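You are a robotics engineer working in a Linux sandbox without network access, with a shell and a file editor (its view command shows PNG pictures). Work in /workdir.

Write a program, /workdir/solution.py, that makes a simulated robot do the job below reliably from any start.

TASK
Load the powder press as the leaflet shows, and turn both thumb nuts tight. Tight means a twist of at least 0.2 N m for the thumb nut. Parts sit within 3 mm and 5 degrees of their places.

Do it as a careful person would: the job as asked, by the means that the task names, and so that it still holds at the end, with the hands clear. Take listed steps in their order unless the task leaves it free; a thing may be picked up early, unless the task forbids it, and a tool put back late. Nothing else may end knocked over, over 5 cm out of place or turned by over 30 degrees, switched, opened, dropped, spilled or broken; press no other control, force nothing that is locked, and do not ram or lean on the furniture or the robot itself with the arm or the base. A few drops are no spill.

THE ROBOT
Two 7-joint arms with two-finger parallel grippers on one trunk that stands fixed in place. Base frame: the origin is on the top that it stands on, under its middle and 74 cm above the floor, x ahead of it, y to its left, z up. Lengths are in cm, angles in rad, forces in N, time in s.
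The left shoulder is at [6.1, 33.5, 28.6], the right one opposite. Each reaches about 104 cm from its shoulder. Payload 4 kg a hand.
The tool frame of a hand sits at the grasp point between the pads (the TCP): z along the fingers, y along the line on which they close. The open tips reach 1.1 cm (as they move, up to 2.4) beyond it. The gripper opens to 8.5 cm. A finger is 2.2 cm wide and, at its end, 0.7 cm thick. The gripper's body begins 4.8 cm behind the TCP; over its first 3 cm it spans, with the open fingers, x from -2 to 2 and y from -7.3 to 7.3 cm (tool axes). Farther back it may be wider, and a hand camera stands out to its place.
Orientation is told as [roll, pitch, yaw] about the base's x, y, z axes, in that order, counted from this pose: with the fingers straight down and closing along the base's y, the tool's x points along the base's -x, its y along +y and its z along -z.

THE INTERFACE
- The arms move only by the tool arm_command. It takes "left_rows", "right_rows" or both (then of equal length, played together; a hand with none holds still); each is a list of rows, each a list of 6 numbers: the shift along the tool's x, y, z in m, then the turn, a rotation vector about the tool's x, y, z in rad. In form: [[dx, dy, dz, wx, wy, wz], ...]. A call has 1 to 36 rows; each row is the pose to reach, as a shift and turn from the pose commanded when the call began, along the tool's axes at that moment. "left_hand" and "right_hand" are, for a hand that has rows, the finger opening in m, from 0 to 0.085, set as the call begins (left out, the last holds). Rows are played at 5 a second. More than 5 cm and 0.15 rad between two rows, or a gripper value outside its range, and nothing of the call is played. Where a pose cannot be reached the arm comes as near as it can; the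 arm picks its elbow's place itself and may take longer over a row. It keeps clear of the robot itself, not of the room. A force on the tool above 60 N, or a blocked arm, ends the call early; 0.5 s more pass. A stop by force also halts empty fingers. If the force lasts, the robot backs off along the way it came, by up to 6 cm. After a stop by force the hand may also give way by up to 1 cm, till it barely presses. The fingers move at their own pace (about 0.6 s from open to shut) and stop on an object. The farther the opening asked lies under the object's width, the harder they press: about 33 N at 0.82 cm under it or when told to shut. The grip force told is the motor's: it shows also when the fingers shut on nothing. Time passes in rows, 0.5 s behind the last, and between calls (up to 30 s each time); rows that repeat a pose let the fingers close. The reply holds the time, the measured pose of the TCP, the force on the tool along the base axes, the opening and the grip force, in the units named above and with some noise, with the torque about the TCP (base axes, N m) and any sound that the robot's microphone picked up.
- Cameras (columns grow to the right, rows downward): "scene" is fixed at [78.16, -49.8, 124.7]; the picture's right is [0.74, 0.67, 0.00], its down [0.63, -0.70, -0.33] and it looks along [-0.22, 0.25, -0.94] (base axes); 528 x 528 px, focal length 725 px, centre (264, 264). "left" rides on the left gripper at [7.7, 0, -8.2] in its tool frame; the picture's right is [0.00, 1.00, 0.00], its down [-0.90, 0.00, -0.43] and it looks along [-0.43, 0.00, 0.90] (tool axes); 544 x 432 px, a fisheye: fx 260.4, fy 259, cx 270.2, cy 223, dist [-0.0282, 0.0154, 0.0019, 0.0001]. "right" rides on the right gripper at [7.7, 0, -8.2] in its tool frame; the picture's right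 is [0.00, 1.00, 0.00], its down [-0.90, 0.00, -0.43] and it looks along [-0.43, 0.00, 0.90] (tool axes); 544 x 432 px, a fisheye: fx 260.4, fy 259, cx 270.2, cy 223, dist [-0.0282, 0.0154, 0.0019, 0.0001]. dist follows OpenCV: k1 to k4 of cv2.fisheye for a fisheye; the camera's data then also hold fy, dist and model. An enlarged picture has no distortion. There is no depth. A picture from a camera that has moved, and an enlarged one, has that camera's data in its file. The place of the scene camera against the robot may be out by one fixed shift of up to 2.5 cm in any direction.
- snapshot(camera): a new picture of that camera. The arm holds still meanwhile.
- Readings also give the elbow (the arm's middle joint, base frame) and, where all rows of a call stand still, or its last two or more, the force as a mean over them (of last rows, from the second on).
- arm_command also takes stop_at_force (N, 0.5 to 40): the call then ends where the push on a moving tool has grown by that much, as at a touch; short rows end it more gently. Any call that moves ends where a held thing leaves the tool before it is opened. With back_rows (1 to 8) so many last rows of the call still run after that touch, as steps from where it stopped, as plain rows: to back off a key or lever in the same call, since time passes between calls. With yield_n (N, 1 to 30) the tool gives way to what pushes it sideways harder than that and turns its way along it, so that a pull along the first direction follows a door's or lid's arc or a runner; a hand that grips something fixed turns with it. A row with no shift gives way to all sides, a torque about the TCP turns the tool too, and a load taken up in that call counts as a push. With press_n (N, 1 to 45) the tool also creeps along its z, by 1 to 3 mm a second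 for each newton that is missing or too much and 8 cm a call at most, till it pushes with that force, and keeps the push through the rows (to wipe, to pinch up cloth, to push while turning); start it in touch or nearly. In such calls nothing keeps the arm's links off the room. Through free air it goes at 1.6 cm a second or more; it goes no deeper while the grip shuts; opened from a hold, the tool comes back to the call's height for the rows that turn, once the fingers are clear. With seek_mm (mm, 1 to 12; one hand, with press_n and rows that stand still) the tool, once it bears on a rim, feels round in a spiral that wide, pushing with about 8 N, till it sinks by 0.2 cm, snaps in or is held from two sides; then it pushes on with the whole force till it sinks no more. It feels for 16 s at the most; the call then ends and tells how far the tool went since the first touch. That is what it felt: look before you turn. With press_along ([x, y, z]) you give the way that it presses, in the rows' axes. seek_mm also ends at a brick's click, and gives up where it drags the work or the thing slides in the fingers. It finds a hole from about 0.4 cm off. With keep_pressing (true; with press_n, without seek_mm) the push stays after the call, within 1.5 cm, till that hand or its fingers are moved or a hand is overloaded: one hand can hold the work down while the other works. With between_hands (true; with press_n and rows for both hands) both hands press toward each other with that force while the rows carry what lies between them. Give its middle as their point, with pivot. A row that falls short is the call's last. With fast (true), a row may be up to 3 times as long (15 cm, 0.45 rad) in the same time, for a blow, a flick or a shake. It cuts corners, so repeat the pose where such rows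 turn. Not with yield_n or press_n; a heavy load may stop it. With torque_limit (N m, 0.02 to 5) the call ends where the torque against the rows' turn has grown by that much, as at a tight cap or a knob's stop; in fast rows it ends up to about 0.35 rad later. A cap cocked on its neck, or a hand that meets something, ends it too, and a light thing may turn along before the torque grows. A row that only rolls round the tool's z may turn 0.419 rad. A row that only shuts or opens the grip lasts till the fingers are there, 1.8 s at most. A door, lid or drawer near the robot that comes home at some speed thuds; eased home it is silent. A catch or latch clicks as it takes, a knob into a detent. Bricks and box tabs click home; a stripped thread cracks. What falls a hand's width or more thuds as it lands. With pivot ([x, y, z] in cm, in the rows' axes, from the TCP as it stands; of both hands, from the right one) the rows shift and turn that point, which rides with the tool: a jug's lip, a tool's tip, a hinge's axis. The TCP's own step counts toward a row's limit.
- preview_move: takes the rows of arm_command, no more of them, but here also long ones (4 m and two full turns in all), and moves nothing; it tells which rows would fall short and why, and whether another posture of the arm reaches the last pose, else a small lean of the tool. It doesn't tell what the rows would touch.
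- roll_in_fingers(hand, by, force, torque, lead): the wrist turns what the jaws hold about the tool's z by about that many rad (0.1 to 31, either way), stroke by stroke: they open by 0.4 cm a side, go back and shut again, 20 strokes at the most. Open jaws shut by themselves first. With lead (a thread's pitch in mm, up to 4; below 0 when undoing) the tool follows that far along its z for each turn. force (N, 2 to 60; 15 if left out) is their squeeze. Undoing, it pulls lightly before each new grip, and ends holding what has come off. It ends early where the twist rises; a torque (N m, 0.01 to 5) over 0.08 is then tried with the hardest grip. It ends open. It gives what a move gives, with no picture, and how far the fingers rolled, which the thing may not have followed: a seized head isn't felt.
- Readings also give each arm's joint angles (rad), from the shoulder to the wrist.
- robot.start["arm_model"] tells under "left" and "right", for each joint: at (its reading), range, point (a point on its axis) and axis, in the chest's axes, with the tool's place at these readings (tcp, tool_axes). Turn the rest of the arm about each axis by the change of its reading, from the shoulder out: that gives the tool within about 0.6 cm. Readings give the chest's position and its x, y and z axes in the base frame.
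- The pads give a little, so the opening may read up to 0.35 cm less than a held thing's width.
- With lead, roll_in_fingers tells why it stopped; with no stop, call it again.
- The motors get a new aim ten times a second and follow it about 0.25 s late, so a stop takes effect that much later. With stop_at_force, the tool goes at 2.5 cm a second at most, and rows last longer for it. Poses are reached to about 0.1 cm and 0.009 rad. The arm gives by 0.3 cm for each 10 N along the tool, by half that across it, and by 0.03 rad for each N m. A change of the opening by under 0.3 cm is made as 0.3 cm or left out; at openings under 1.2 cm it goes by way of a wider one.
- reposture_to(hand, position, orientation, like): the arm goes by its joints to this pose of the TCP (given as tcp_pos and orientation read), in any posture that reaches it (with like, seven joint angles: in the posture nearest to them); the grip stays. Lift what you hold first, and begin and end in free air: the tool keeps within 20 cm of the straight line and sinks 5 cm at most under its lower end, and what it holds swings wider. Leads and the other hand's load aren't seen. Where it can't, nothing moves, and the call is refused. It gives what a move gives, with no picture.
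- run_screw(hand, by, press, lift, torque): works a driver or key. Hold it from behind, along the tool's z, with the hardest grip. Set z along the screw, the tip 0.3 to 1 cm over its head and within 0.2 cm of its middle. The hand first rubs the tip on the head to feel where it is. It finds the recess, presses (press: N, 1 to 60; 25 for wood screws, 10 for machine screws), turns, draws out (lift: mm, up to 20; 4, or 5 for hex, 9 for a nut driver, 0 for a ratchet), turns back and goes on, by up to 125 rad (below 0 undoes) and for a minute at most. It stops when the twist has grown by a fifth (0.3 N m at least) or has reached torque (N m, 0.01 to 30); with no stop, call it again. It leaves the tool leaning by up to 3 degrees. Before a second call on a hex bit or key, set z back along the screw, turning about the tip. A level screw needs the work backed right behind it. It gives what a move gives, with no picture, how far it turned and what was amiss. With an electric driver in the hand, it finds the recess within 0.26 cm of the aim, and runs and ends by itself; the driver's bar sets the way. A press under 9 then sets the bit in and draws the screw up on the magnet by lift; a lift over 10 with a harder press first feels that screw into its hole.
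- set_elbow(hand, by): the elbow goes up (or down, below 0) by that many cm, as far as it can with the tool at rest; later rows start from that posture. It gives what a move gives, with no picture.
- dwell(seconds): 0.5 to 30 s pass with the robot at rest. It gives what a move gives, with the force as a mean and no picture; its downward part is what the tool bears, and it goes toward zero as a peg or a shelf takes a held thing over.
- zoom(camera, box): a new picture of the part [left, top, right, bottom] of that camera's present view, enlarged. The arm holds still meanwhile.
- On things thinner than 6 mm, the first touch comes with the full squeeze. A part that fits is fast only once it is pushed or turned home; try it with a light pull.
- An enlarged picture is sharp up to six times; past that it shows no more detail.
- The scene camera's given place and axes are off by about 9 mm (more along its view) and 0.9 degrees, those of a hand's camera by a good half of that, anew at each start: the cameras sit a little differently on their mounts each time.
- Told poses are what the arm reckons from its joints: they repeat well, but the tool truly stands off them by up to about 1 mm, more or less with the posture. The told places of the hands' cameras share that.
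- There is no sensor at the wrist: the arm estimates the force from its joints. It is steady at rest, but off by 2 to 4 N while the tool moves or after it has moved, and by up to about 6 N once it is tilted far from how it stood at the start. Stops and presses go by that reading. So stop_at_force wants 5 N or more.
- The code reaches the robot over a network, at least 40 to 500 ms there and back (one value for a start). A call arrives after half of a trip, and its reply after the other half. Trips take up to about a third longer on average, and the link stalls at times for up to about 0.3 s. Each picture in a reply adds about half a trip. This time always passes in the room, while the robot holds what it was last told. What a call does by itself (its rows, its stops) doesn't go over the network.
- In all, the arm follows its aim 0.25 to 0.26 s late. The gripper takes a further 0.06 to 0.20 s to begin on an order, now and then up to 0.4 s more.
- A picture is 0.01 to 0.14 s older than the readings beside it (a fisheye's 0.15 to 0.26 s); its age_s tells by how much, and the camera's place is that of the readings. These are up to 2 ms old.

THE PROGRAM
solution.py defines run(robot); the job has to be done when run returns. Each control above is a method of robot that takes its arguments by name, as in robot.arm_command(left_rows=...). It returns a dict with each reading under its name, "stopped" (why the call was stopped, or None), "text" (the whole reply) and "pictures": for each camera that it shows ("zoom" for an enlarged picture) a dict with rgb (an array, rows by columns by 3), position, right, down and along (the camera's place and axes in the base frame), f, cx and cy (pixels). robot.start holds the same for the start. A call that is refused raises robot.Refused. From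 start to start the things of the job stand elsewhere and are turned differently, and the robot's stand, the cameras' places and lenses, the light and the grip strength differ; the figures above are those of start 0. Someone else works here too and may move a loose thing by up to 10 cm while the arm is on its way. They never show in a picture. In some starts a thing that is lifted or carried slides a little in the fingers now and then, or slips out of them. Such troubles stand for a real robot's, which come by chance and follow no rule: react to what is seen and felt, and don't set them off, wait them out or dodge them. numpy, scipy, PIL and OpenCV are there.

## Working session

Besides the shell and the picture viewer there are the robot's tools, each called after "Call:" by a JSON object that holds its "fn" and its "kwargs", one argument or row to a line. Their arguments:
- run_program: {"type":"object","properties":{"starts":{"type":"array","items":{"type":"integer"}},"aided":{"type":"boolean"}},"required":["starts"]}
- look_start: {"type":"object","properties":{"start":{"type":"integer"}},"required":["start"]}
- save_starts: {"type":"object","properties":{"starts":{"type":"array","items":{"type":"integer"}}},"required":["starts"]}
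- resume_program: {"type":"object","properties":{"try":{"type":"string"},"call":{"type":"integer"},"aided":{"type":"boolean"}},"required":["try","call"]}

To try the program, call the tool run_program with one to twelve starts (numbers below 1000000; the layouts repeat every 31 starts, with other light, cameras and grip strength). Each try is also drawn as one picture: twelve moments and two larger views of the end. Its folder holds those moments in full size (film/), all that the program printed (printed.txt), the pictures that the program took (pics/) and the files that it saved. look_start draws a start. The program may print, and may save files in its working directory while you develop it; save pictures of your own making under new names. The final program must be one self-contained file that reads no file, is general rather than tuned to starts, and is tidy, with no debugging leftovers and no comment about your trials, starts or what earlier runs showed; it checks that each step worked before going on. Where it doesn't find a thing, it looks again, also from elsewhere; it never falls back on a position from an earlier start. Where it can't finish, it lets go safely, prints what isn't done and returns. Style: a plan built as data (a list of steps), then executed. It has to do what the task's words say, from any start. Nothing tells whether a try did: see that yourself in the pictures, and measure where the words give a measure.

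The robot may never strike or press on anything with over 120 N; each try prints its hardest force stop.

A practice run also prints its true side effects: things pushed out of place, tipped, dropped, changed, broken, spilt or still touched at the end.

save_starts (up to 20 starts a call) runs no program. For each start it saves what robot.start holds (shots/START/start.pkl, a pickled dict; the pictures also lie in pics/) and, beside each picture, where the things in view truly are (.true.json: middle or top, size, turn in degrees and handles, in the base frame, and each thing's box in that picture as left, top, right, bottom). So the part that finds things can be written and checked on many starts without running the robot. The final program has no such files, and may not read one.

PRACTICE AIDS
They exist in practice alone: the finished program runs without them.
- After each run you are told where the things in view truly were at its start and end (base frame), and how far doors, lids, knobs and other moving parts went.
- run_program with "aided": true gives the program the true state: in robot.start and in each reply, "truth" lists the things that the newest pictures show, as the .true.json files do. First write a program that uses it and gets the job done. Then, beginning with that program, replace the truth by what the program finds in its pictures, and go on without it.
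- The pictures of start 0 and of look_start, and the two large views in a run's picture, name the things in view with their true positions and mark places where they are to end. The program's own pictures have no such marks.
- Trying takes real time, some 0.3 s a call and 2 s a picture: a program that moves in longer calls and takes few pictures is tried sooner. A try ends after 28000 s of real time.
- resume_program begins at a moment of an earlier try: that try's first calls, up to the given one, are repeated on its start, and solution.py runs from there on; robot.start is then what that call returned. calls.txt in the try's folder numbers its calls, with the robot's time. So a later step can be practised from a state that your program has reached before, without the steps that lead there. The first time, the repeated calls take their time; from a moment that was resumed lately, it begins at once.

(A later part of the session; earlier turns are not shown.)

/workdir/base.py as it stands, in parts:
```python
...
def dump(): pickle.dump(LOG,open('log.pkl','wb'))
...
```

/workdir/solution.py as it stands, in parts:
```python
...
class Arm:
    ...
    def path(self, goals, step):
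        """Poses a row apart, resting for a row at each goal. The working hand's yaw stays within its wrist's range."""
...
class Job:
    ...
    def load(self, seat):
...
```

```bash
cd /workdir && for d in runs/014_start5 runs/015_start5; do echo == $d; cut -c1-420 $d/printed.txt | head -30; done; cat t12.py | head -50; cat > t25.py <<'E'
import pickle,glob,os,numpy as np
import solution as S
np.set_printoptions(precision=2,suppress=True,linewidth=230)
A=[]
for r in sorted(glob.glob('runs/*/log.pkl')):
    if r[5:8]<'016' or os.path.getsize(r)==0: continue
    try: log=pickle.load(open(r,'rb'))
    except Exception as e: continue
    calls=[]
    for i,e in enumerate(log):
        if e[0]!='note': calls.append(e); continue
        a=e[1]
        if a[0]=='twist':
            n=len(a[2]); c=calls[-n-13:]
            t=np.array([x[2]['right_ft_torque'][2] for x in c]); w=np.array([x[2]['right_grip_width'] for x in c]); F=np.mean([x[2]['right_finger_force'] for x in c[13:]])
            p=np.array(c[-1][2]['right_tcp_pos'][:2])
            def yaw(x):
                T=[q for q in x[2].get('truth') or [] if 'nut' in q['name'] and np.linalg.norm(np.array(q['centre'][:2])-p)<1]
                return T[0]['yaw'] if T else np.nan
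            roll=[x for x in calls if x[0]=='roll_in_fingers'][-1]
            after=[x for x in log[i:] if x[0]=='zoom'][0]
            A.append(dict(r=r[5:-8],F=F,t=t,w=w,y0=yaw(roll),y1=yaw(after),stop=roll[2]['stopped']))
pickle.dump(A,open('t25.pkl','wb'))
print('idle fwd-back',np.mean([a['t'][:6].mean()-a['t'][6:12].mean() for a in A]),np.std([a['t'][:6].mean()-a['t'][6:12].mean() for a in A])/len(A)**.5)
for a in sorted(A,key=lambda a:a['F']): print(a['r'],'%.0f'%a['F'],'turn',(a['y0']-a['y1']+180)%360-180,str(a['stop'])[:150])
E
python3 t25.py
```

```text
== runs/014_start5
None [0.0, 0.0, 0.023] -2.934 15.0
15:0.10 15:-0.02 14:-0.12 14:-0.11 13:-0.05 13:0.01 12:-0.07 12:-0.02 11:0.02 10:-0.05 10:-0.09 9:-0.12 7:-0.15 
undo [-0.05, -0.23, -0.06, -0.26, -0.19, -0.22] 24.0
59.0
49:0.17 45:0.08 40:0.17 35:0.26 23:0.05 24:-0.06 24:-0.08 24:-0.01 25:-0.13 25:0.03 25:-0.02 24:0.07 32:0.07 
undo [0.09, -0.13, 0.0, 0.06, 0.08, 0.12] 34.0
81.0
81:-0.01 81:-0.04 81:-0.06 81:-0.09 81:-0.02 81:-0.03 81:-0.05 81:-0.13 81:-0.01 81:0.01 81:-0.11 81:-0.05 81:-0.01 
undo [-0.03, -0.04, -0.04, -0.17, -0.06, 0.08] 81.0
81.0
== runs/015_start5
None [0.0, 0.0, 0.023] -2.934 15.0
-0.799 [45.73, -14.12, 10.97]
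11:-0.05 6:-0.04 2:0.03 -2:-0.08 -6:0.01 -11:0.05 -14:0.15 -18:0.17 -20:0.21 -21:0.11 -21:0.02 -21:0.15 -23:0.22 
undo [-0.31, -0.41, -0.22, -0.24, -0.1, -0.26] -10.0
25.0
21:-0.08 17:0.02 12:-0.03 8:-0.08 4:0.00 0:-0.04 -5:0.02 -9:0.02 -12:-0.07 -16:0.03 -19:0.20 -22:0.24 -24:0.34 
undo [-0.24, -0.31, -0.32, -0.19, -0.13, -0.08] -12.0
22.0
18:-0.03 14:-0.08 10:0.00 5:-0.04 1:-0.10 -3:0.04 -8:0.01 -12:-0.05 -15:-0.00 -17:-0.02 -17:0.07 -19:0.15 -22:0.19 
undo [-0.37, -0.19, -0.27, -0.18, -0.11, -0.06] -7.0
28.0
import pickle, glob, numpy as np, sys
rows=[]
for r in sorted(sum([glob.glob(f'runs/{a}_*') for a in sys.argv[1:]],[])):
    log=pickle.load(open(r+'/log.pkl','rb'))
    truth=None; ff=None; k=0
    for i,e in enumerate(log):
        if e[0]!='note':
            if e[2].get('truth'): truth=e[2]['truth']
            if e[2].get('right_finger_force',0)>15: ff=e[2]['right_finger_force']
            continue
        a=e[1]
        if a[0]=='twist':
            tw=a[2]; seq=[x[2] for x in log[i-len(tw):i]]
            w=np.array([x['right_grip_width'] for x in seq]); f=np.array([x['right_finger_force'] for x in seq]); idle=a[1]
        if a[0]=='inspect' and a[1]=='nut':
            p=a[-1][0]; n=min([t for t in truth if 'nut' in t['name']],key=lambda t:np.linalg.norm(np.array(t['centre'][:2])-p[:2]))
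            if n['centre'][2]>9.2: y0=n['yaw']; k=0
            else: rows.append((r[5:],ff,(y0-n["yaw"]+180)%360-180,k,tw,w,idle)); k+=1
pickle.dump(rows,open('tw.pkl','wb'))
idle fwd-back 0.011015625 0.005590972646593391
016_start101 22 turn 2.0 the twist at the wrist rose to the torque asked for
016_start101 22 turn 1.0 the twist at the wrist rose to the torque asked for
016_start114 23 turn 1.0 the twist at the wrist rose to the torque asked for
016_start114 23 turn 2.0 the twist at the wrist rose to the torque asked for
024_start1020 24 turn 2.0 the twist at the wrist rose to the torque asked for
024_start1020 24 turn 1.0 the twist at the wrist rose to the torque asked for
025_start1021 24 turn 2.0 the twist at the wrist rose to the torque asked for
025_start1021 24 turn 2.0 the twist at the wrist rose to the torque asked for
016_start94 25 turn 1.0 the twist at the wrist rose to the torque asked for
016_start94 25 turn 1.0 the twist at the wrist rose to the torque asked for
024_start1012 26 turn 1.0 the twist at the wrist rose to the torque asked for
024_start1012 26 turn 1.0 the twist at the wrist rose to the torque asked for
016_start109 27 turn 3.0 the twist at the wrist rose to the torque asked for
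016_start109 27 turn 2.0 the twist at the wrist rose to the torque asked for
024_start1004 28 turn 2.0 the twist at the wrist rose to the torque asked for
024_start1051 28 turn 2.0 the twist at the wrist rose to the torque asked for
024_start1051 28 turn 2.0 the twist at the wrist rose to the torque asked for
024_start1004 28 turn 1.0 the twist at the wrist rose to the torque asked for
016_start100 29 turn 1.0 the twist at the wrist rose to the torque asked for
016_start100 29 turn 2.0 the twist at the wrist rose to the torque asked for
024_start1049 31 turn 1.0 the twist at the wrist rose to the torque asked for
024_start1049 31 turn 1.0 the twist at the wrist rose to the torque asked for
025_start1050 33 turn 2.0 the twist at the wrist rose to the torque asked for
025_start1050 33 turn 2.0 the twist at the wrist rose to the torque asked for
016_start105 34 turn 2.0 the twist at the wrist rose to the torque asked for
017_start143 34 turn 4.0 the twist at the wrist rose to the torque asked for
016_start105 34 turn 2.0 the twist at the wrist rose to the torque asked for
017_start143 34 turn 7.0 the twist at the wrist rose to the torque asked for
016_start96 35 turn 2.0 the twist at the wrist rose to the torque asked for
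016_start96 35 turn 4.0 the twist at the wrist rose to the torque asked for
017_start127 36 turn 2.0 the twist at the wrist rose to the torque asked for
025_start1003 36 turn 4.0 the twist at the wrist rose to the torque asked for
025_start1003 36 turn 2.0 the twist at the wrist rose to the torque asked for
017_start127 36 turn 5.0 the twist at the wrist rose to the torque asked for
016_start110 36 turn 5.0 the twist at the wrist rose to the torque asked for
016_start110 36 turn 2.0 the twist at the wrist rose to the torque asked for
024_start1038 37 turn 10.0 the twist at the wrist rose to the torque asked for
017_start131 37 turn 9.0 the twist at the wrist rose to the torque asked for
024_start1038 37 turn 5.0 the twist at the wrist rose to the torque asked for
017_start131 37 turn 2.0 the twist at the wrist rose to the torque asked for
025_start1006 38 turn 2.0 the twist at the wrist rose to the torque asked for
025_start1006 38 turn 10.0 the twist at the wrist rose to the torque asked for
017_start124 38 turn 4.0 the twist at the wrist rose to the torque asked for
024_start1027 38 turn 9.0 the twist at the wrist rose to the torque asked for
017_start124 38 turn 2.0 the twist at the wrist rose to the torque asked for
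024_start1027 38 turn 6.0 the twist at the wrist rose to the torque asked for
017_start152 39 turn 3.0 the twist at the wrist rose to the torque asked for
024_start1095 39 turn 1.0 the twist at the wrist rose to the torque asked for
024_start1095 39 turn 2.0 the twist at the wrist rose to the torque asked for
017_start152 39 turn 2.0 the twist at the wrist rose to the torque asked for
016_start111 41 turn 4.0 the twist at the wrist rose to the torque asked for
024_start137 41 turn 7.0 the twist at the wrist rose to the torque asked for
024_start137 41 turn 4.0 the twist at the wrist rose to the torque asked for
016_start111 41 turn 1.0 the twist at the wrist rose to the torque asked for
024_start1111 43 turn 9.0 the twist at the wrist rose to the torque asked for
024_start1111 43 turn 9.0 the twist at the wrist rose to the torque asked for
024_start1079 44 turn 1.0 the twist at the wrist rose to the torque asked for
016_start116 44 turn 2.0 the twist at the wrist rose to the torque asked for
016_start117 44 turn 4.0 the twist at the wrist rose to the torque asked for
016_start106 44 turn 8.0 the twist at the wrist rose to the torque asked for
016_start106 44 turn 6.0 the twist at the wrist rose to the torque asked for
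016_start116 44 turn 5.0 the twist at the wrist rose to the torque asked for
024_start1079 44 turn 3.0 the twist at the wrist rose to the torque asked for
016_start117 44 turn 4.0 the twist at the wrist rose to the torque asked for
```

```bash
cd /workdir && cat > xlib.py <<'E'
import numpy as np, pickle
class H:
    def __init__(s,robot): s.r=robot; s.last=robot.start
    def yaw(s):
        o=s.r.zoom(camera='right',box=[180,180,360,360]); p=s.last['right_tcp_pos']
        n=min([t for t in o['truth'] if 'nut' in t['name']],key=lambda t:np.linalg.norm(np.array(t['centre'][:2])-p[:2]))
        s.truth=o['truth']
        return n['yaw']
    def cmd(s,rows,**k):
        s.last=s.r.arm_command(right_rows=[[float(v) for v in r] for r in rows],**k); return s.last['right_ft_torque'][2]
    def spin(s,a,n=None,**k):
        n=n or int(abs(a)/0.14)+1
        return s.cmd([[0,0,0,0,0,a*(i+1)/n] for i in range(n)],**k)
    def grip(s,w): s.cmd([[0]*6]*4,right_hand=w)
    @property
    def j(s): return s.last['right_joint angles'][6]
    def home(s,j0=1.0):
        s.grip(0.04); s.spin(s.j-j0)
    def roll(s,**k):
        s.last=s.r.roll_in_fingers(hand='right',**k); return str(s.last['stopped'])[:60],s.last.get('fingers rolled')
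    def loosen(s,ref,by=25):
        for _ in range(12):
            y=(s.yaw()-ref+180)%360-180
            if y>by-8: return y
            s.home(0.0); s.grip(0); s.spin(-np.radians(by-y))
        return y
E
cat xlib.py > x3.py; cat >> x3.py <<'E'
def run(robot):
    h=H(robot); D=[]
    o=robot.arm_command(left_rows=[[0]*6]*6,left_hand=0.0); print('left force',o['left_finger_force'])
    robot.arm_command(left_rows=[[0]*6]*4,left_hand=0.085)
    print('yaw',h.yaw())
    for tq in (0.2,0.25,0.3,0.35):
        h.home(); print('ask',tq,h.roll(by=1.5,force=20,torque=tq),h.yaw())
    for f in (3,6,12,18):
        y=h.loosen(102); h.home(); print('force',f,'from',y,h.roll(by=1.5,force=f),h.yaw())
    for rep in range(6):
        y=h.loosen(102); h.home(0.5); h.spin(0.07*rep); h.grip(0); y0=h.yaw(); rows=[]
        for k in range(40):
            t=h.spin(0.02); rows.append((t,h.last['right_orientation'][2],h.last['right_grip_width'],h.yaw() if k%4==3 else np.nan))
        D.append((y0,rows)); print(y0,' '.join(f'{np.mean([q[0] for q in rows[k-3:k+1]]):.2f}@{rows[k][3]:.0f}' for k in range(3,40,4)))
    h.grip(0.04)
    pickle.dump(D,open('d.pkl','wb'))
E
cp x3.py solution.py
```

```text
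(no output)
```

Call:
{"fn": "resume_program", "kwargs": {
  "try": "027_start2032",
  "call": 616,
  "aided": true
}}

```text
start 2032: the program ran to its end; ended at 1806 s after 510 calls; force stops 0; side effects: none; picture: runs/029_start2032/film.png
truly, at the start (base frame, cm): blush powder pan middle [36.6, -12.5, 1.3], turned 79.0 degrees; guide ring middle [37.0, -19.2, 1.8], turned 0.0 degrees; pressing tile middle [23.5, -8.4, 1.4], turned -27.0 degrees; plunger middle [61.2, -29.3, 2.0], turned -35.0 degrees; press bridge middle [48.8, -24.6, 2.2], turned 40.0 degrees; thumb nut middle [58.8, -7.1, 1.6], turned 93.0 degrees; thumb nut middle [77.9, -17.1, 1.6], turned 159.0 degrees; press leaflet middle [53.0, 10.4, 13.3], turned -7.0 degrees; brown work board middle [50.5, -18.2, 0.9], turned 0.0 degrees; press bed middle [50.5, -14.2, 5.1], turned 0.0 degrees
truly, at the end (base frame, cm): guide ring middle [50.6, -14.2, 3.6], turned -29.0 degrees; plunger middle [50.6, -14.2, 5.7], turned -65.0 degrees; press bridge middle [50.4, -14.2, 7.6], turned -1.0 degrees; thumb nut middle [45.9, -14.2, 8.9], turned 30.0 degrees; thumb nut middle [55.1, -14.3, 8.9], turned 105.0 degrees; press bed middle [50.5, -14.2, 5.1], turned -1.0 degrees; brown work board middle [50.5, -18.2, 0.9], turned 0.0 degrees; press leaflet middle [53.0, 10.4, 13.3], turned -7.0 degrees
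left force 19.6
yaw 102.0
ask 0.2 ('None', 1.501) 102.0
ask 0.25 ('the twist at the wrist rose to the torque asked for', 0.017) 102.0
ask 0.3 ('None', 1.501) 102.0
ask 0.35 ('None', 1.501) 101.0
force 3 from 2.0 ('None', 1.501) 105.0
force 6 from 25.0 ('None', 1.501) 105.0
force 12 from 25.0 ('it turns too hard, or the strokes slip, at about 0.41 N m', 0.716) 106.0
force 18 from 22.0 ('it turns too hard, or the strokes slip, at about 0.38 N m', 0.96) 106.0
127.0 0.15@123 0.08@118 0.16@114 0.30@112 0.28@111 0.30@109 0.38@107 0.32@106 0.23@106 0.11@106
127.0 0.09@122 0.12@118 0.19@114 0.18@110 0.22@107 0.40@106 0.31@106 0.21@105 0.26@105 0.29@105
127.0 0.13@122 0.17@117 0.17@113 0.07@109 0.38@106 0.36@106 0.25@105 0.30@105 0.29@105 0.23@105
127.0 0.09@123 0.06@118 0.13@114 0.20@109 0.26@108 0.14@108 0.16@108 0.20@108 0.39@107 0.26@106
127.0 0.21@122 0.34@117 0.35@113 0.32@110 0.37@110 0.20@110 0.20@110 0.35@107 0.49@105 0.30@105
127.0 0.01@123 0.05@118 0.11@114 0.23@112 0.17@112 0.34@110 0.41@107 0.34@106 0.33@105 0.17@105
```

```bash
cd /workdir && cp final_026.py solution.py
```

```text
(no output)
```

```bash
cd /workdir && cmp solution.py final_026.py && cat > t26.py <<'E'
import pickle,numpy as np,sys
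np.set_printoptions(precision=2,suppress=True,linewidth=200)
D=pickle.load(open(sys.argv[1],'rb')); Y=[];T=[]
for y0,rows in D:
    r=np.array(rows,float); k=np.r_[-1,np.where(r[:,3]==r[:,3])[0]]; y=np.r_[y0,r[k[1:],3]]
    yy=np.interp(np.arange(len(r)),k,y); moving=np.gradient(yy)<-0.4
    Y+=list(yy[moving]); T+=list(r[moving,0])
Y=np.array(Y);T=np.array(T)
for lo in range(104,128,2):
    m=(Y>=lo)&(Y<lo+2)
    if m.any(): print(lo,m.sum(),'%.3f +- %.3f'%(T[m].mean(),T[m].std()/m.sum()**.5))
best=[]
for knee in np.arange(108,122,0.25):
    A=np.c_[np.ones(len(Y)),np.maximum(knee-Y,0)]; c=np.linalg.lstsq(A,T,rcond=None)[0]; best.append((np.std(A@c-T),knee,*c))
for b in sorted(best)[:12:2]: print('sd %.4f knee %.2f idle %.3f slope %.4f'%b,' at 105: %.2f, at 102: %.2f'%(b[3]*(b[1]-105),b[3]*(b[1]-102)))
# slipping torque, folded on the sixteen flats, from the logged aided runs
A=pickle.load(open('t25.pkl','rb')); R=[]
for a in A:
    t=a['t'][13:]-a['t'][:12].mean()
    if len(t)<26: continue
    k=np.arange(26)[3:]; t=t[3:]
    fits=[]
    for per in (7.85,8.5,9.0,9.5):
        M=np.c_[np.ones(len(k)),np.cos(2*np.pi*k/per),np.sin(2*np.pi*k/per)]; c=np.linalg.lstsq(M,t,rcond=None)[0]; fits.append((c[0],np.hypot(*c[1:]),np.std(M@c-t)))
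    R.append((a['F'],fits))
F=np.array([r[0] for r in R]); G=np.array([r[1] for r in R]); print('resid by period',G[:,:,2].mean(0).round(4))
i=G[:,:,2].mean(0).argmin()
for lo,hi in ((20,25.5),(25.5,32),(32,38),(38,46)):
    m=(F>=lo)&(F<hi); print(lo,hi,m.sum(),'F %.1f mean %.3f +- %.3f amplitude %.3f resid %.3f'%(F[m].mean(),G[m,i,0].mean(),G[m,i,0].std()/m.sum()**.5,G[m,i,1].mean(),G[m,i,2].mean()))
E
python3 t26.py runs/029_start2032/d.pkl; grep -n "roll_in" runs/016_start101/calls.txt; grep -n "step\|tight" runs/016_start101/notes.txt | tail -12; tail -3 runs/016_start101/calls.txt
```

```text
104 1 0.500 +- 0.000
106 11 0.391 +- 0.029
108 13 0.308 +- 0.025
110 14 0.220 +- 0.032
112 13 0.217 +- 0.025
114 12 0.214 +- 0.031
116 12 0.190 +- 0.031
118 12 0.153 +- 0.027
120 10 0.076 +- 0.024
122 9 0.140 +- 0.025
124 12 0.092 +- 0.022
126 3 0.110 +- 0.026
sd 0.0993 knee 120.50 idle 0.102 slope 0.0178  at 105: 0.28, at 102: 0.33
sd 0.0994 knee 120.00 idle 0.106 slope 0.0184  at 105: 0.28, at 102: 0.33
sd 0.0994 knee 121.00 idle 0.099 slope 0.0173  at 105: 0.28, at 102: 0.33
sd 0.0995 knee 121.25 idle 0.097 slope 0.0170  at 105: 0.28, at 102: 0.33
sd 0.0995 knee 121.50 idle 0.095 slope 0.0168  at 105: 0.28, at 102: 0.33
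sd 0.0996 knee 119.00 idle 0.113 slope 0.0197  at 105: 0.28, at 102: 0.33
resid by period [0.08 0.08 0.08 0.08]
20 25.5 10 F 23.4 mean 0.197 +- 0.008 amplitude 0.077 resid 0.085
25.5 32 12 F 28.0 mean 0.205 +- 0.008 amplitude 0.079 resid 0.075
32 38 18 F 35.8 mean 0.251 +- 0.009 amplitude 0.101 resid 0.074
38 46 7 F 41.6 mean 0.281 +- 0.009 amplitude 0.120 resid 0.071
285:285 500.4 s roll_in_fingers
288:288 569.5 s roll_in_fingers
291:291 618.8 s roll_in_fingers
380:380 792.9 s roll_in_fingers
382:382 859.8 s roll_in_fingers
384:384 908.8 s roll_in_fingers
4:  32   51.3 step put the pan into the recess
20:  73  113.5 step put the ring over the pan
36: 115  178.5 step put the tile into the ring
52: 157  240.6 step put the plunger on the tile
68: 199  304.3 step put the bridge over the studs
84: 241  370.9 step put the first nut on its stud
100: 282  432.5 step turn the first nut tight
107: 336  664.4 tight 0.297 [-4.606 -0.068  8.2  ]
108: 336  664.4 step put the second nut on its stud
124: 377  725.5 step turn the second nut tight
132: 429  954.3 tight 0.364 [ 4.589 -0.068  8.2  ]
133: 429  954.3 step take the hand clear
428 954.5 s zoom
429 955.0 s zoom
430 959.1 s arm_command
```

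```bash
cd /workdir && cat xlib.py > x4.py; cat >> x4.py <<'E'
def run(robot):
    h=H(robot); D=[]
    ref=h.yaw(); print('program left it at',ref,h.last['right_grip_width'],h.last['right_tcp_pos'])
    for rep in range(10):
        y=h.loosen(ref,32); h.home(0.5); h.spin(0.04*rep); h.grip(0); y0=h.yaw(); rows=[]
        for k in range(32):
            t=h.spin(0.025); rows.append((t,h.last['right_orientation'][2],h.last['right_grip_width'],h.yaw() if k%4==3 else np.nan))
        D.append((y0,rows)); print(y0,' '.join(f'{np.mean([q[0] for q in rows[k-3:k+1]]):.2f}@{rows[k][3]:.0f}' for k in range(3,32,4)))
    print('F',h.last['right_finger_force'])
    pickle.dump(D,open('d.pkl','wb'))
    for name,n in (('0.14 a row',18),('0.41 a row',6),('0.07 a row',36)):
        h.loosen(ref,25); out=[]
        for k in range(4):
            h.home(1.2); h.grip(0); h.spin(2.46,n); out.append(h.yaw())
        print(name,out)
    h.grip(0.04)
E
cp x4.py solution.py
```

```text
(no output)
```

Call:
{"fn": "resume_program", "kwargs": {
  "try": "016_start101",
  "call": 425,
  "aided": true
}}

```text
start 101: the program ran to its end; ended at 1640 s after 615 calls; force stops 0; side effects: none; picture: runs/030_start101/film.png
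truly, at the start (base frame, cm): blush powder pan middle [37.0, -10.7, 1.3], turned 0.0 degrees; guide ring middle [37.0, -19.2, 1.8], turned 0.0 degrees; pressing tile middle [40.5, -30.5, 1.4], turned -107.0 degrees; plunger middle [67.5, -14.3, 2.0], turned -19.0 degrees; press bridge middle [54.4, -25.5, 2.4], turned -21.0 degrees; thumb nut middle [64.5, -22.7, 1.6], turned -148.0 degrees; thumb nut middle [76.3, -17.9, 1.6], turned -47.0 degrees; press leaflet middle [46.8, 13.0, 13.3], turned 4.0 degrees; press bed middle [50.5, -14.2, 5.1], turned 0.0 degrees; brown work board middle [50.5, -18.2, 0.9], turned 0.0 degrees
truly, at the end (base frame, cm): blush powder pan middle [50.5, -14.2, 2.8], turned -30.0 degrees; guide ring middle [50.5, -14.2, 3.6], turned -29.0 degrees; pressing tile middle [50.4, -14.1, 3.9], turned -137.0 degrees; plunger middle [50.5, -14.2, 5.7], turned -48.0 degrees; press bridge middle [50.6, -14.3, 7.6], turned -1.0 degrees; thumb nut middle [45.9, -14.1, 8.9], turned 174.0 degrees; thumb nut middle [55.1, -14.3, 8.9], turned -104.0 degrees; press bed middle [50.5, -14.2, 5.1], turned -1.0 degrees; brown work board middle [50.5, -18.2, 0.9], turned 0.0 degrees; press leaflet middle [46.8, 13.0, 13.3], turned 4.0 degrees
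program left it at -102.0 3.8 [55.09, -14.29, 11.01]
-70.0 0.03@-76 0.02@-81 -0.05@-87 -0.09@-92 0.07@-96 0.24@-99 0.14@-101 0.13@-102
-70.0 0.05@-76 -0.07@-81 0.07@-87 0.02@-93 0.10@-96 0.18@-99 0.22@-101 0.10@-101
-71.0 -0.09@-76 -0.13@-82 -0.01@-87 0.00@-93 0.07@-97 0.20@-100 0.23@-102 0.19@-102
-71.0 0.04@-76 -0.04@-82 -0.12@-87 0.03@-93 0.23@-98 0.25@-101 0.17@-102 0.13@-102
-70.0 -0.03@-76 -0.04@-82 -0.08@-88 -0.05@-93 0.08@-99 0.23@-101 0.11@-102 0.09@-102
-71.0 -0.03@-76 0.06@-82 -0.07@-88 0.00@-94 0.14@-98 0.17@-99 -0.00@-99 0.12@-99
-73.0 -0.03@-78 -0.03@-84 -0.07@-90 -0.08@-95 0.24@-98 0.13@-98 0.09@-98 0.21@-101
-71.0 0.02@-77 -0.04@-83 0.04@-88 0.05@-94 0.09@-97 0.02@-97 0.22@-99 0.18@-101
-72.0 -0.02@-77 -0.06@-83 -0.07@-89 0.07@-94 0.10@-96 0.11@-97 0.28@-100 0.24@-101
-72.0 -0.02@-78 -0.01@-84 -0.04@-89 -0.04@-94 0.04@-96 0.11@-99 0.22@-101 0.28@-101
F 21.5
0.14 a row [-102.0, -102.0, -102.0, -102.0]
0.41 a row [-102.0, -103.0, -103.0, -103.0]
0.07 a row [-102.0, -103.0, -103.0, -104.0]
```

```bash
cd /workdir && cp final_026.py solution.py
```

```text
(no output)
```

```bash
cd /workdir && cmp solution.py final_026.py && echo "final program in place" && python3 - <<'E'
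import pickle,numpy as np
D=pickle.load(open('runs/030_start101/d.pkl','rb')); S=[]
for y0,rows in D:
    r=np.array(rows,float); k=np.r_[-1,np.where(r[:,3]==r[:,3])[0]]; y=np.r_[y0,r[k[1:],3]]
    yy=np.interp(np.arange(len(r)),k,y); m=np.gradient(yy)<-0.4
    S.append((yy[m],r[m,0]))
def fit(S):
    Y=np.concatenate([s[0] for s in S]);T=np.concatenate([s[1] for s in S]); best=[]
    for knee in np.arange(-98,-86,0.25):
        A=np.c_[np.ones(len(Y)),np.maximum(knee-Y,0)]; c=np.linalg.lstsq(A,T,rcond=None)[0]; best.append((np.std(A@c-T),knee,*c))
    b=min(best); return b[1],b[2],b[3],b[3]*(b[1]+102)
print('knee, idle, slope, twist at -102:',np.round(fit(S),3))
rng=np.random.default_rng(0); B=np.array([fit([S[i] for i in rng.integers(0,len(S),len(S))]) for _ in range(300)])
print('bootstrap twist 5/50/95 %:',np.percentile(B[:,3],[5,50,95]).round(3))
E
```

```text
final program in place
knee, idle, slope, twist at -102: [-9.225e+01 -2.300e-02  3.500e-02  3.370e-01]
bootstrap twist 5/50/95 %: [0.311 0.336 0.355]
```

Call:
{"fn": "run_program", "kwargs": {
  "starts": [2036,2037,2038,2039,2040,2041,2042,2043,2044,2045]
}}

```text
start 2036: the program ran to its end; ended at 1084 s after 465 calls; force stops 0; side effects: none; picture: runs/031_start2036/film.png
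truly, at the start (base frame, cm): blush powder pan middle [37.3, -12.8, 1.3], turned 162.0 degrees; guide ring middle [37.2, -26.5, 1.8], turned 61.0 degrees; pressing tile middle [24.7, -14.3, 1.4], turned 161.0 degrees; plunger middle [57.7, -33.1, 1.7], turned 174.0 degrees; press bridge middle [50.5, -25.7, 2.4], turned 0.0 degrees; thumb nut middle [65.9, -27.3, 1.6], turned -75.0 degrees; thumb nut middle [69.3, -20.7, 1.6], turned -161.0 degrees; press leaflet middle [53.2, 9.4, 13.3], turned 3.0 degrees; press bed middle [50.5, -14.2, 5.1], turned 0.0 degrees; brown work board middle [50.5, -18.2, 0.9], turned 0.0 degrees
truly, at the end (base frame, cm): blush powder pan middle [50.5, -14.3, 2.8], turned 133.0 degrees; guide ring middle [50.5, -14.2, 3.6], turned 13.0 degrees; pressing tile middle [50.5, -14.1, 3.9], turned 129.0 degrees; plunger middle [50.5, -14.2, 5.7], turned 144.0 degrees; press bridge middle [50.6, -14.2, 7.6], turned -1.0 degrees; thumb nut middle [45.9, -14.2, 8.9], turned -118.0 degrees; thumb nut middle [55.1, -14.3, 8.9], turned 153.0 degrees; brown work board middle [50.5, -18.2, 0.9], turned 0.0 degrees; press bed middle [50.5, -14.2, 5.1], turned -1.0 degrees; press leaflet middle [53.2, 9.4, 13.3], turned 3.0 degrees
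Trying to put the ring over the pan: it is no longer where it was
The press is loaded and both nuts are tight.

start 2037: the program ran to its end; ended at 955 s after 467 calls; force stops 0; side effects: none; picture: runs/031_start2037/film.png
truly, at the start (base frame, cm): blush powder pan middle [32.0, -10.7, 1.3], turned 0.0 degrees; guide ring middle [33.8, -16.8, 1.8], turned 178.0 degrees; pressing tile middle [56.0, -19.7, 1.4], turned -112.0 degrees; plunger middle [43.9, -32.8, 1.8], turned 125.0 degrees; press bridge middle [45.0, -24.6, 2.4], turned -155.0 degrees; thumb nut middle [54.8, -29.4, 1.6], turned -149.0 degrees; thumb nut middle [74.1, -16.3, 1.3], turned 49.0 degrees; press leaflet middle [41.2, 12.5, 13.3], turned -13.0 degrees; press bed middle [45.5, -14.2, 5.1], turned 0.0 degrees; brown work board middle [45.5, -18.2, 0.9], turned 0.0 degrees
truly, at the end (base frame, cm): blush powder pan middle [45.6, -14.2, 2.8], turned 8.0 degrees; guide ring middle [45.6, -14.2, 3.6], turned 149.0 degrees; pressing tile middle [45.7, -14.3, 3.9], turned -142.0 degrees; plunger middle [45.6, -14.2, 5.7], turned 94.0 degrees; press bridge middle [45.6, -14.1, 7.6], turned 179.0 degrees; thumb nut middle [40.9, -14.2, 8.9], turned 170.0 degrees; thumb nut middle [50.1, -14.3, 8.9], turned -7.0 degrees; brown work board middle [45.5, -18.2, 0.9], turned 0.0 degrees; press bed middle [45.5, -14.2, 5.1], turned -1.0 degrees; press leaflet middle [41.2, 12.5, 13.3], turned -13.0 degrees
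The press is loaded and both nuts are tight.

start 2038: the program ran to its end; ended at 873 s after 437 calls; force stops 0; side effects: none; picture: runs/031_start2038/film.png
truly, at the start (base frame, cm): blush powder pan middle [37.0, -10.7, 1.3], turned 0.0 degrees; guide ring middle [37.1, -24.7, 1.8], turned 81.0 degrees; pressing tile middle [22.8, -15.9, 1.4], turned 28.0 degrees; plunger middle [67.5, -5.6, 2.0], turned 150.0 degrees; press bridge middle [50.5, -25.7, 2.4], turned 0.0 degrees; thumb nut middle [69.0, -11.6, 1.6], turned -47.0 degrees; thumb nut middle [74.9, -18.8, 1.6], turned -122.0 degrees; press leaflet middle [53.3, 12.4, 13.3], turned -6.0 degrees; press bed middle [50.5, -14.2, 5.1], turned 0.0 degrees; brown work board middle [50.5, -18.2, 0.9], turned 0.0 degrees
truly, at the end (base frame, cm): blush powder pan middle [50.5, -14.2, 2.8], turned -23.0 degrees; guide ring middle [50.6, -14.2, 3.6], turned 52.0 degrees; pressing tile middle [50.6, -14.1, 3.9], turned -38.0 degrees; plunger middle [50.5, -14.3, 5.7], turned 123.0 degrees; press bridge middle [50.5, -14.2, 7.6], turned 0.0 degrees; thumb nut middle [45.9, -14.2, 8.9], turned -94.0 degrees; thumb nut middle [55.1, -14.2, 8.9], turned -172.0 degrees; brown work board middle [50.5, -18.2, 0.9], turned 0.0 degrees; press bed middle [50.5, -14.2, 5.1], turned 0.0 degrees; press leaflet middle [53.3, 12.4, 13.3], turned -6.0 degrees
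The press is loaded and both nuts are tight.

start 2039: the program ran to its end; ended at 1034 s after 547 calls; force stops 0; side effects: none; picture: runs/031_start2039/film.png
truly, at the start (base frame, cm): blush powder pan middle [37.0, -10.7, 1.3], turned 0.0 degrees; guide ring middle [37.0, -19.2, 1.8], turned 0.0 degrees; pressing tile middle [21.6, -13.5, 1.1], turned -50.0 degrees; plunger middle [60.6, -5.3, 2.0], turned -75.0 degrees; press bridge middle [46.2, -25.4, 2.3], turned -40.0 degrees; thumb nut middle [71.4, -24.3, 1.6], turned -15.0 degrees; thumb nut middle [75.3, -18.0, 1.6], turned 121.0 degrees; press leaflet middle [46.5, 10.5, 13.3], turned -3.0 degrees; press bed middle [50.5, -14.2, 5.1], turned 0.0 degrees; brown work board middle [50.5, -18.2, 0.9], turned 0.0 degrees
truly, at the end (base frame, cm): blush powder pan middle [50.6, -14.3, 2.8], turned -6.0 degrees; guide ring middle [50.6, -14.3, 3.6], turned -29.0 degrees; pressing tile middle [50.6, -14.3, 3.9], turned -80.0 degrees; plunger middle [50.6, -14.2, 5.7], turned -104.0 degrees; press bridge middle [50.6, -14.3, 7.6], turned -1.0 degrees; thumb nut middle [45.9, -14.2, 8.9], turned -52.0 degrees; thumb nut middle [55.1, -14.3, 8.9], turned 73.0 degrees; brown work board middle [50.5, -18.2, 0.9], turned 0.0 degrees; press bed middle [50.5, -14.2, 5.1], turned -1.0 degrees; press leaflet middle [46.5, 10.5, 13.3], turned -3.0 degrees
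Trying to put the pan into the recess: it is no longer where it was
Trying to turn the first nut tight: the nut stands -0.0 cm above the bridge and bore 0.22 N m
The press is loaded and both nuts are tight.

start 2040: the program ran to its end; ended at 1205 s after 571 calls; force stops 0; side effects: none; picture: runs/031_start2040/film.png
truly, at the start (base frame, cm): blush powder pan middle [37.1, -24.4, 1.3], turned -6.0 degrees; guide ring middle [44.4, -24.7, 1.8], turned -118.0 degrees; pressing tile middle [24.3, -23.1, 1.4], turned -114.0 degrees; plunger middle [66.5, -26.0, 2.0], turned -23.0 degrees; press bridge middle [56.3, -26.6, 2.0], turned 117.0 degrees; thumb nut middle [82.6, -12.9, 0.8], turned -1.0 degrees; thumb nut middle [75.1, -22.1, 1.6], turned 170.0 degrees; press leaflet middle [51.9, 11.3, 13.3], turned 1.0 degrees; press bed middle [50.5, -14.2, 5.1], turned 0.0 degrees; brown work board middle [50.5, -18.2, 0.9], turned 0.0 degrees
truly, at the end (base frame, cm): blush powder pan middle [50.5, -14.2, 2.8], turned -34.0 degrees; guide ring middle [50.6, -14.2, 3.6], turned -146.0 degrees; pressing tile middle [50.7, -14.2, 3.9], turned -157.0 degrees; plunger middle [50.6, -14.1, 5.7], turned -52.0 degrees; press bridge middle [50.5, -14.3, 7.6], turned -1.0 degrees; thumb nut middle [55.1, -14.2, 8.9], turned -45.0 degrees; thumb nut middle [45.9, -14.2, 8.9], turned 120.0 degrees; brown work board middle [50.5, -18.2, 0.9], turned 0.0 degrees; press bed middle [50.5, -14.2, 5.1], turned 0.0 degrees; press leaflet middle [51.9, 11.3, 13.3], turned 1.0 degrees
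Trying to put the tile into the ring: it is no longer where it was
Trying to put the tile into the ring: stopped in row 15 (right hand): the held thing left the tool; the commanded pose is now the measured one
Trying to put the bridge over the studs: stopped in row 4 (right hand): the held thing left the tool; the commanded pose is now the measured one
The press is loaded and both nuts are tight.

start 2041: the program ran to its end; ended at 963 s after 469 calls; force stops 0; side effects: none; picture: runs/031_start2041/film.png
truly, at the start (base frame, cm): blush powder pan middle [37.0, -10.7, 1.3], turned 0.0 degrees; guide ring middle [40.5, -23.8, 1.8], turned -162.0 degrees; pressing tile middle [45.2, -5.2, 1.4], turned -159.0 degrees; plunger middle [48.8, -31.5, 2.0], turned -13.0 degrees; press bridge middle [55.0, -23.1, 1.9], turned 180.0 degrees; thumb nut middle [71.1, -5.7, 1.6], turned -131.0 degrees; thumb nut middle [69.6, -20.9, 1.6], turned 55.0 degrees; press leaflet middle [53.3, 10.7, 13.3], turned -1.0 degrees; brown work board middle [50.5, -18.2, 0.9], turned 0.0 degrees; press bed middle [50.5, -14.2, 5.1], turned 0.0 degrees
truly, at the end (base frame, cm): blush powder pan middle [50.5, -14.2, 2.8], turned -29.0 degrees; guide ring middle [50.5, -14.2, 3.6], turned 169.0 degrees; pressing tile middle [50.6, -14.2, 3.9], turned 172.0 degrees; plunger middle [50.5, -14.2, 5.7], turned -42.0 degrees; press bridge middle [50.6, -14.2, 7.6], turned 179.0 degrees; thumb nut middle [55.1, -14.3, 8.9], turned 165.0 degrees; thumb nut middle [45.9, -14.2, 8.9], turned 15.0 degrees; brown work board middle [50.5, -18.2, 0.9], turned 0.0 degrees; press bed middle [50.5, -14.2, 5.1], turned -1.0 degrees; press leaflet middle [53.3, 10.7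, 13.3], turned -1.0 degrees
The press is loaded and both nuts are tight.

start 2042: the program ran to its end; ended at 1162 s after 493 calls; force stops 0; side effects: none; picture: runs/031_start2042/film.png
truly, at the start (base frame, cm): blush powder pan middle [35.7, -13.1, 1.3], turned 126.0 degrees; guide ring middle [40.0, -25.8, 1.8], turned -77.0 degrees; pressing tile middle [23.1, -11.4, 1.4], turned 165.0 degrees; plunger middle [72.4, -13.7, 2.0], turned -136.0 degrees; press bridge middle [50.5, -25.7, 2.4], turned 0.0 degrees; thumb nut middle [65.4, -14.5, 1.6], turned -131.0 degrees; thumb nut middle [72.7, -21.1, 1.6], turned 28.0 degrees; press leaflet middle [52.5, 11.2, 13.3], turned -9.0 degrees; press bed middle [50.5, -14.2, 5.1], turned 0.0 degrees; brown work board middle [50.5, -18.2, 0.9], turned 0.0 degrees
truly, at the end (base frame, cm): blush powder pan middle [50.6, -14.2, 2.8], turned 97.0 degrees; guide ring middle [50.6, -14.3, 3.6], turned -106.0 degrees; pressing tile middle [50.6, -14.2, 3.9], turned 125.0 degrees; plunger middle [50.6, -14.3, 5.7], turned -143.0 degrees; press bridge middle [50.5, -14.2, 7.6], turned -1.0 degrees; thumb nut middle [45.9, -14.2, 8.9], turned -175.0 degrees; thumb nut middle [55.1, -14.2, 8.9], turned -15.0 degrees; brown work board middle [50.5, -18.2, 0.9], turned 0.0 degrees; press bed middle [50.5, -14.2, 5.1], turned 0.0 degrees; press leaflet middle [52.5, 11.2, 13.3], turned -9.0 degrees
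Trying to put the plunger on the tile: it slipped out of the fingers
Trying to put the second nut on its stud: stopped in row 7 (right hand): the held thing left the tool; the commanded pose is now the measured one
The press is loaded and both nuts are tight.

start 2043: the program ran to its end; ended at 915 s after 434 calls; force stops 0; side effects: none; picture: runs/031_start2043/film.png
truly, at the start (base frame, cm): blush powder pan middle [42.0, -14.6, 1.3], turned -146.0 degrees; guide ring middle [43.3, -26.5, 1.8], turned 123.0 degrees; pressing tile middle [33.1, -23.3, 1.4], turned 152.0 degrees; plunger middle [69.9, -16.2, 2.0], turned 46.0 degrees; press bridge middle [57.4, -25.5, 2.4], turned -175.0 degrees; thumb nut middle [63.0, -31.7, 1.6], turned -71.0 degrees; thumb nut middle [79.6, -15.3, 1.6], turned -109.0 degrees; press leaflet middle [56.7, 10.8, 13.3], turned 5.0 degrees; press bed middle [55.5, -14.2, 5.1], turned 0.0 degrees; brown work board middle [55.5, -18.2, 0.9], turned 0.0 degrees
truly, at the end (base frame, cm): blush powder pan middle [55.5, -14.2, 2.8], turned -175.0 degrees; guide ring middle [55.5, -14.2, 3.6], turned 93.0 degrees; pressing tile middle [55.5, -14.1, 3.9], turned 123.0 degrees; plunger middle [55.5, -14.2, 5.7], turned 16.0 degrees; press bridge middle [55.5, -14.3, 7.6], turned 179.0 degrees; thumb nut middle [50.9, -14.2, 8.9], turned -113.0 degrees; thumb nut middle [60.1, -14.3, 8.9], turned -165.0 degrees; brown work board middle [55.5, -18.2, 0.9], turned 0.0 degrees; press bed middle [55.5, -14.2, 5.1], turned -1.0 degrees; press leaflet middle [56.7, 10.8, 13.3], turned 5.0 degrees
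The press is loaded and both nuts are tight.

start 2044: the program ran to its end; ended at 500 s after 353 calls; force stops 0; side effects: none; picture: runs/031_start2044/film.png
truly, at the start (base frame, cm): blush powder pan middle [37.0, -10.7, 1.3], turned 0.0 degrees; guide ring middle [36.6, -23.7, 1.8], turned -145.0 degrees; pressing tile middle [55.5, -33.1, 1.1], turned 41.0 degrees; plunger middle [72.1, -10.7, 2.0], turned 142.0 degrees; press bridge middle [56.2, -23.1, 1.9], turned 170.0 degrees; thumb nut middle [68.5, -26.3, 1.6], turned 26.0 degrees; thumb nut middle [77.8, -17.1, 1.6], turned 96.0 degrees; press leaflet middle [46.0, 10.7, 13.3], turned 6.0 degrees; brown work board middle [50.5, -18.2, 0.9], turned 0.0 degrees; press bed middle [50.5, -14.2, 5.1], turned 0.0 degrees
truly, at the end (base frame, cm): blush powder pan middle [50.5, -14.2, 2.8], turned -20.0 degrees; guide ring middle [50.6, -14.2, 3.6], turned -174.0 degrees; pressing tile middle [49.8, -26.2, 1.4], turned -122.0 degrees; plunger middle [72.1, -10.7, 2.0], turned 142.0 degrees; press bridge middle [56.2, -23.1, 1.9], turned 170.0 degrees; thumb nut middle [68.5, -26.3, 1.6], turned 26.0 degrees; thumb nut middle [77.8, -17.1, 1.6], turned 96.0 degrees; brown work board middle [50.5, -18.2, 0.9], turned 0.0 degrees; press bed middle [50.5, -14.2, 5.1], turned 0.0 degrees; press leaflet middle [46.0, 10.7, 13.3], turned 6.0 degrees
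Trying to put the pan into the recess: stopped in row 6 (right hand): the held thing left the tool; the commanded pose is now the measured one
Trying to put the tile into the ring: stopped in row 9 (right hand): the held thing left the tool; the commanded pose is now the measured one
Trying to put the tile into the ring: there is no room for the fingers
Trying to put the tile into the ring: there is no room for the fingers
Trying to put the tile into the ring: there is no room for the fingers
Trying to put the tile into the ring: there is no room for the fingers
Trying to put the tile into the ring: there is no room for the fingers
Trying to put the tile into the ring: it slipped out of the fingers
Not done: put the tile into the ring; put the plunger on the tile; put the bridge over the studs; put the first nut on its stud; put the second nut on its stud; turn the first nut tight; turn the second nut tight; take the hand clear.

start 2045: the program ran to its end; ended at 979 s after 440 calls; force stops 0; side effects: none; picture: runs/031_start2045/film.png
truly, at the start (base frame, cm): blush powder pan middle [35.6, -13.1, 1.3], turned 121.0 degrees; guide ring middle [37.5, -21.2, 1.8], turned -31.0 degrees; pressing tile middle [34.8, -29.1, 1.4], turned 25.0 degrees; plunger middle [79.5, -10.4, 1.7], turned -139.0 degrees; press bridge middle [50.5, -25.7, 2.4], turned 0.0 degrees; thumb nut middle [47.2, -4.5, 1.6], turned -159.0 degrees; thumb nut middle [69.0, -20.6, 1.6], turned 141.0 degrees; press leaflet middle [46.4, 12.1, 13.3], turned 2.0 degrees; press bed middle [50.5, -14.2, 5.1], turned 0.0 degrees; brown work board middle [50.5, -18.2, 0.9], turned 0.0 degrees
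truly, at the end (base frame, cm): blush powder pan middle [50.6, -14.3, 2.8], turned 92.0 degrees; guide ring middle [50.5, -14.2, 3.6], turned -60.0 degrees; pressing tile middle [50.5, -14.2, 3.9], turned -6.0 degrees; plunger middle [50.6, -14.2, 5.7], turned -171.0 degrees; press bridge middle [50.5, -14.2, 7.6], turned -1.0 degrees; thumb nut middle [55.1, -14.3, 8.9], turned 156.0 degrees; thumb nut middle [45.9, -14.2, 8.9], turned 98.0 degrees; brown work board middle [50.5, -18.2, 0.9], turned 0.0 degrees; press bed middle [50.5, -14.2, 5.1], turned 0.0 degrees; press leaflet middle [46.4, 12.1, 13.3], turned 2.0 degrees
The press is loaded and both nuts are tight.
```

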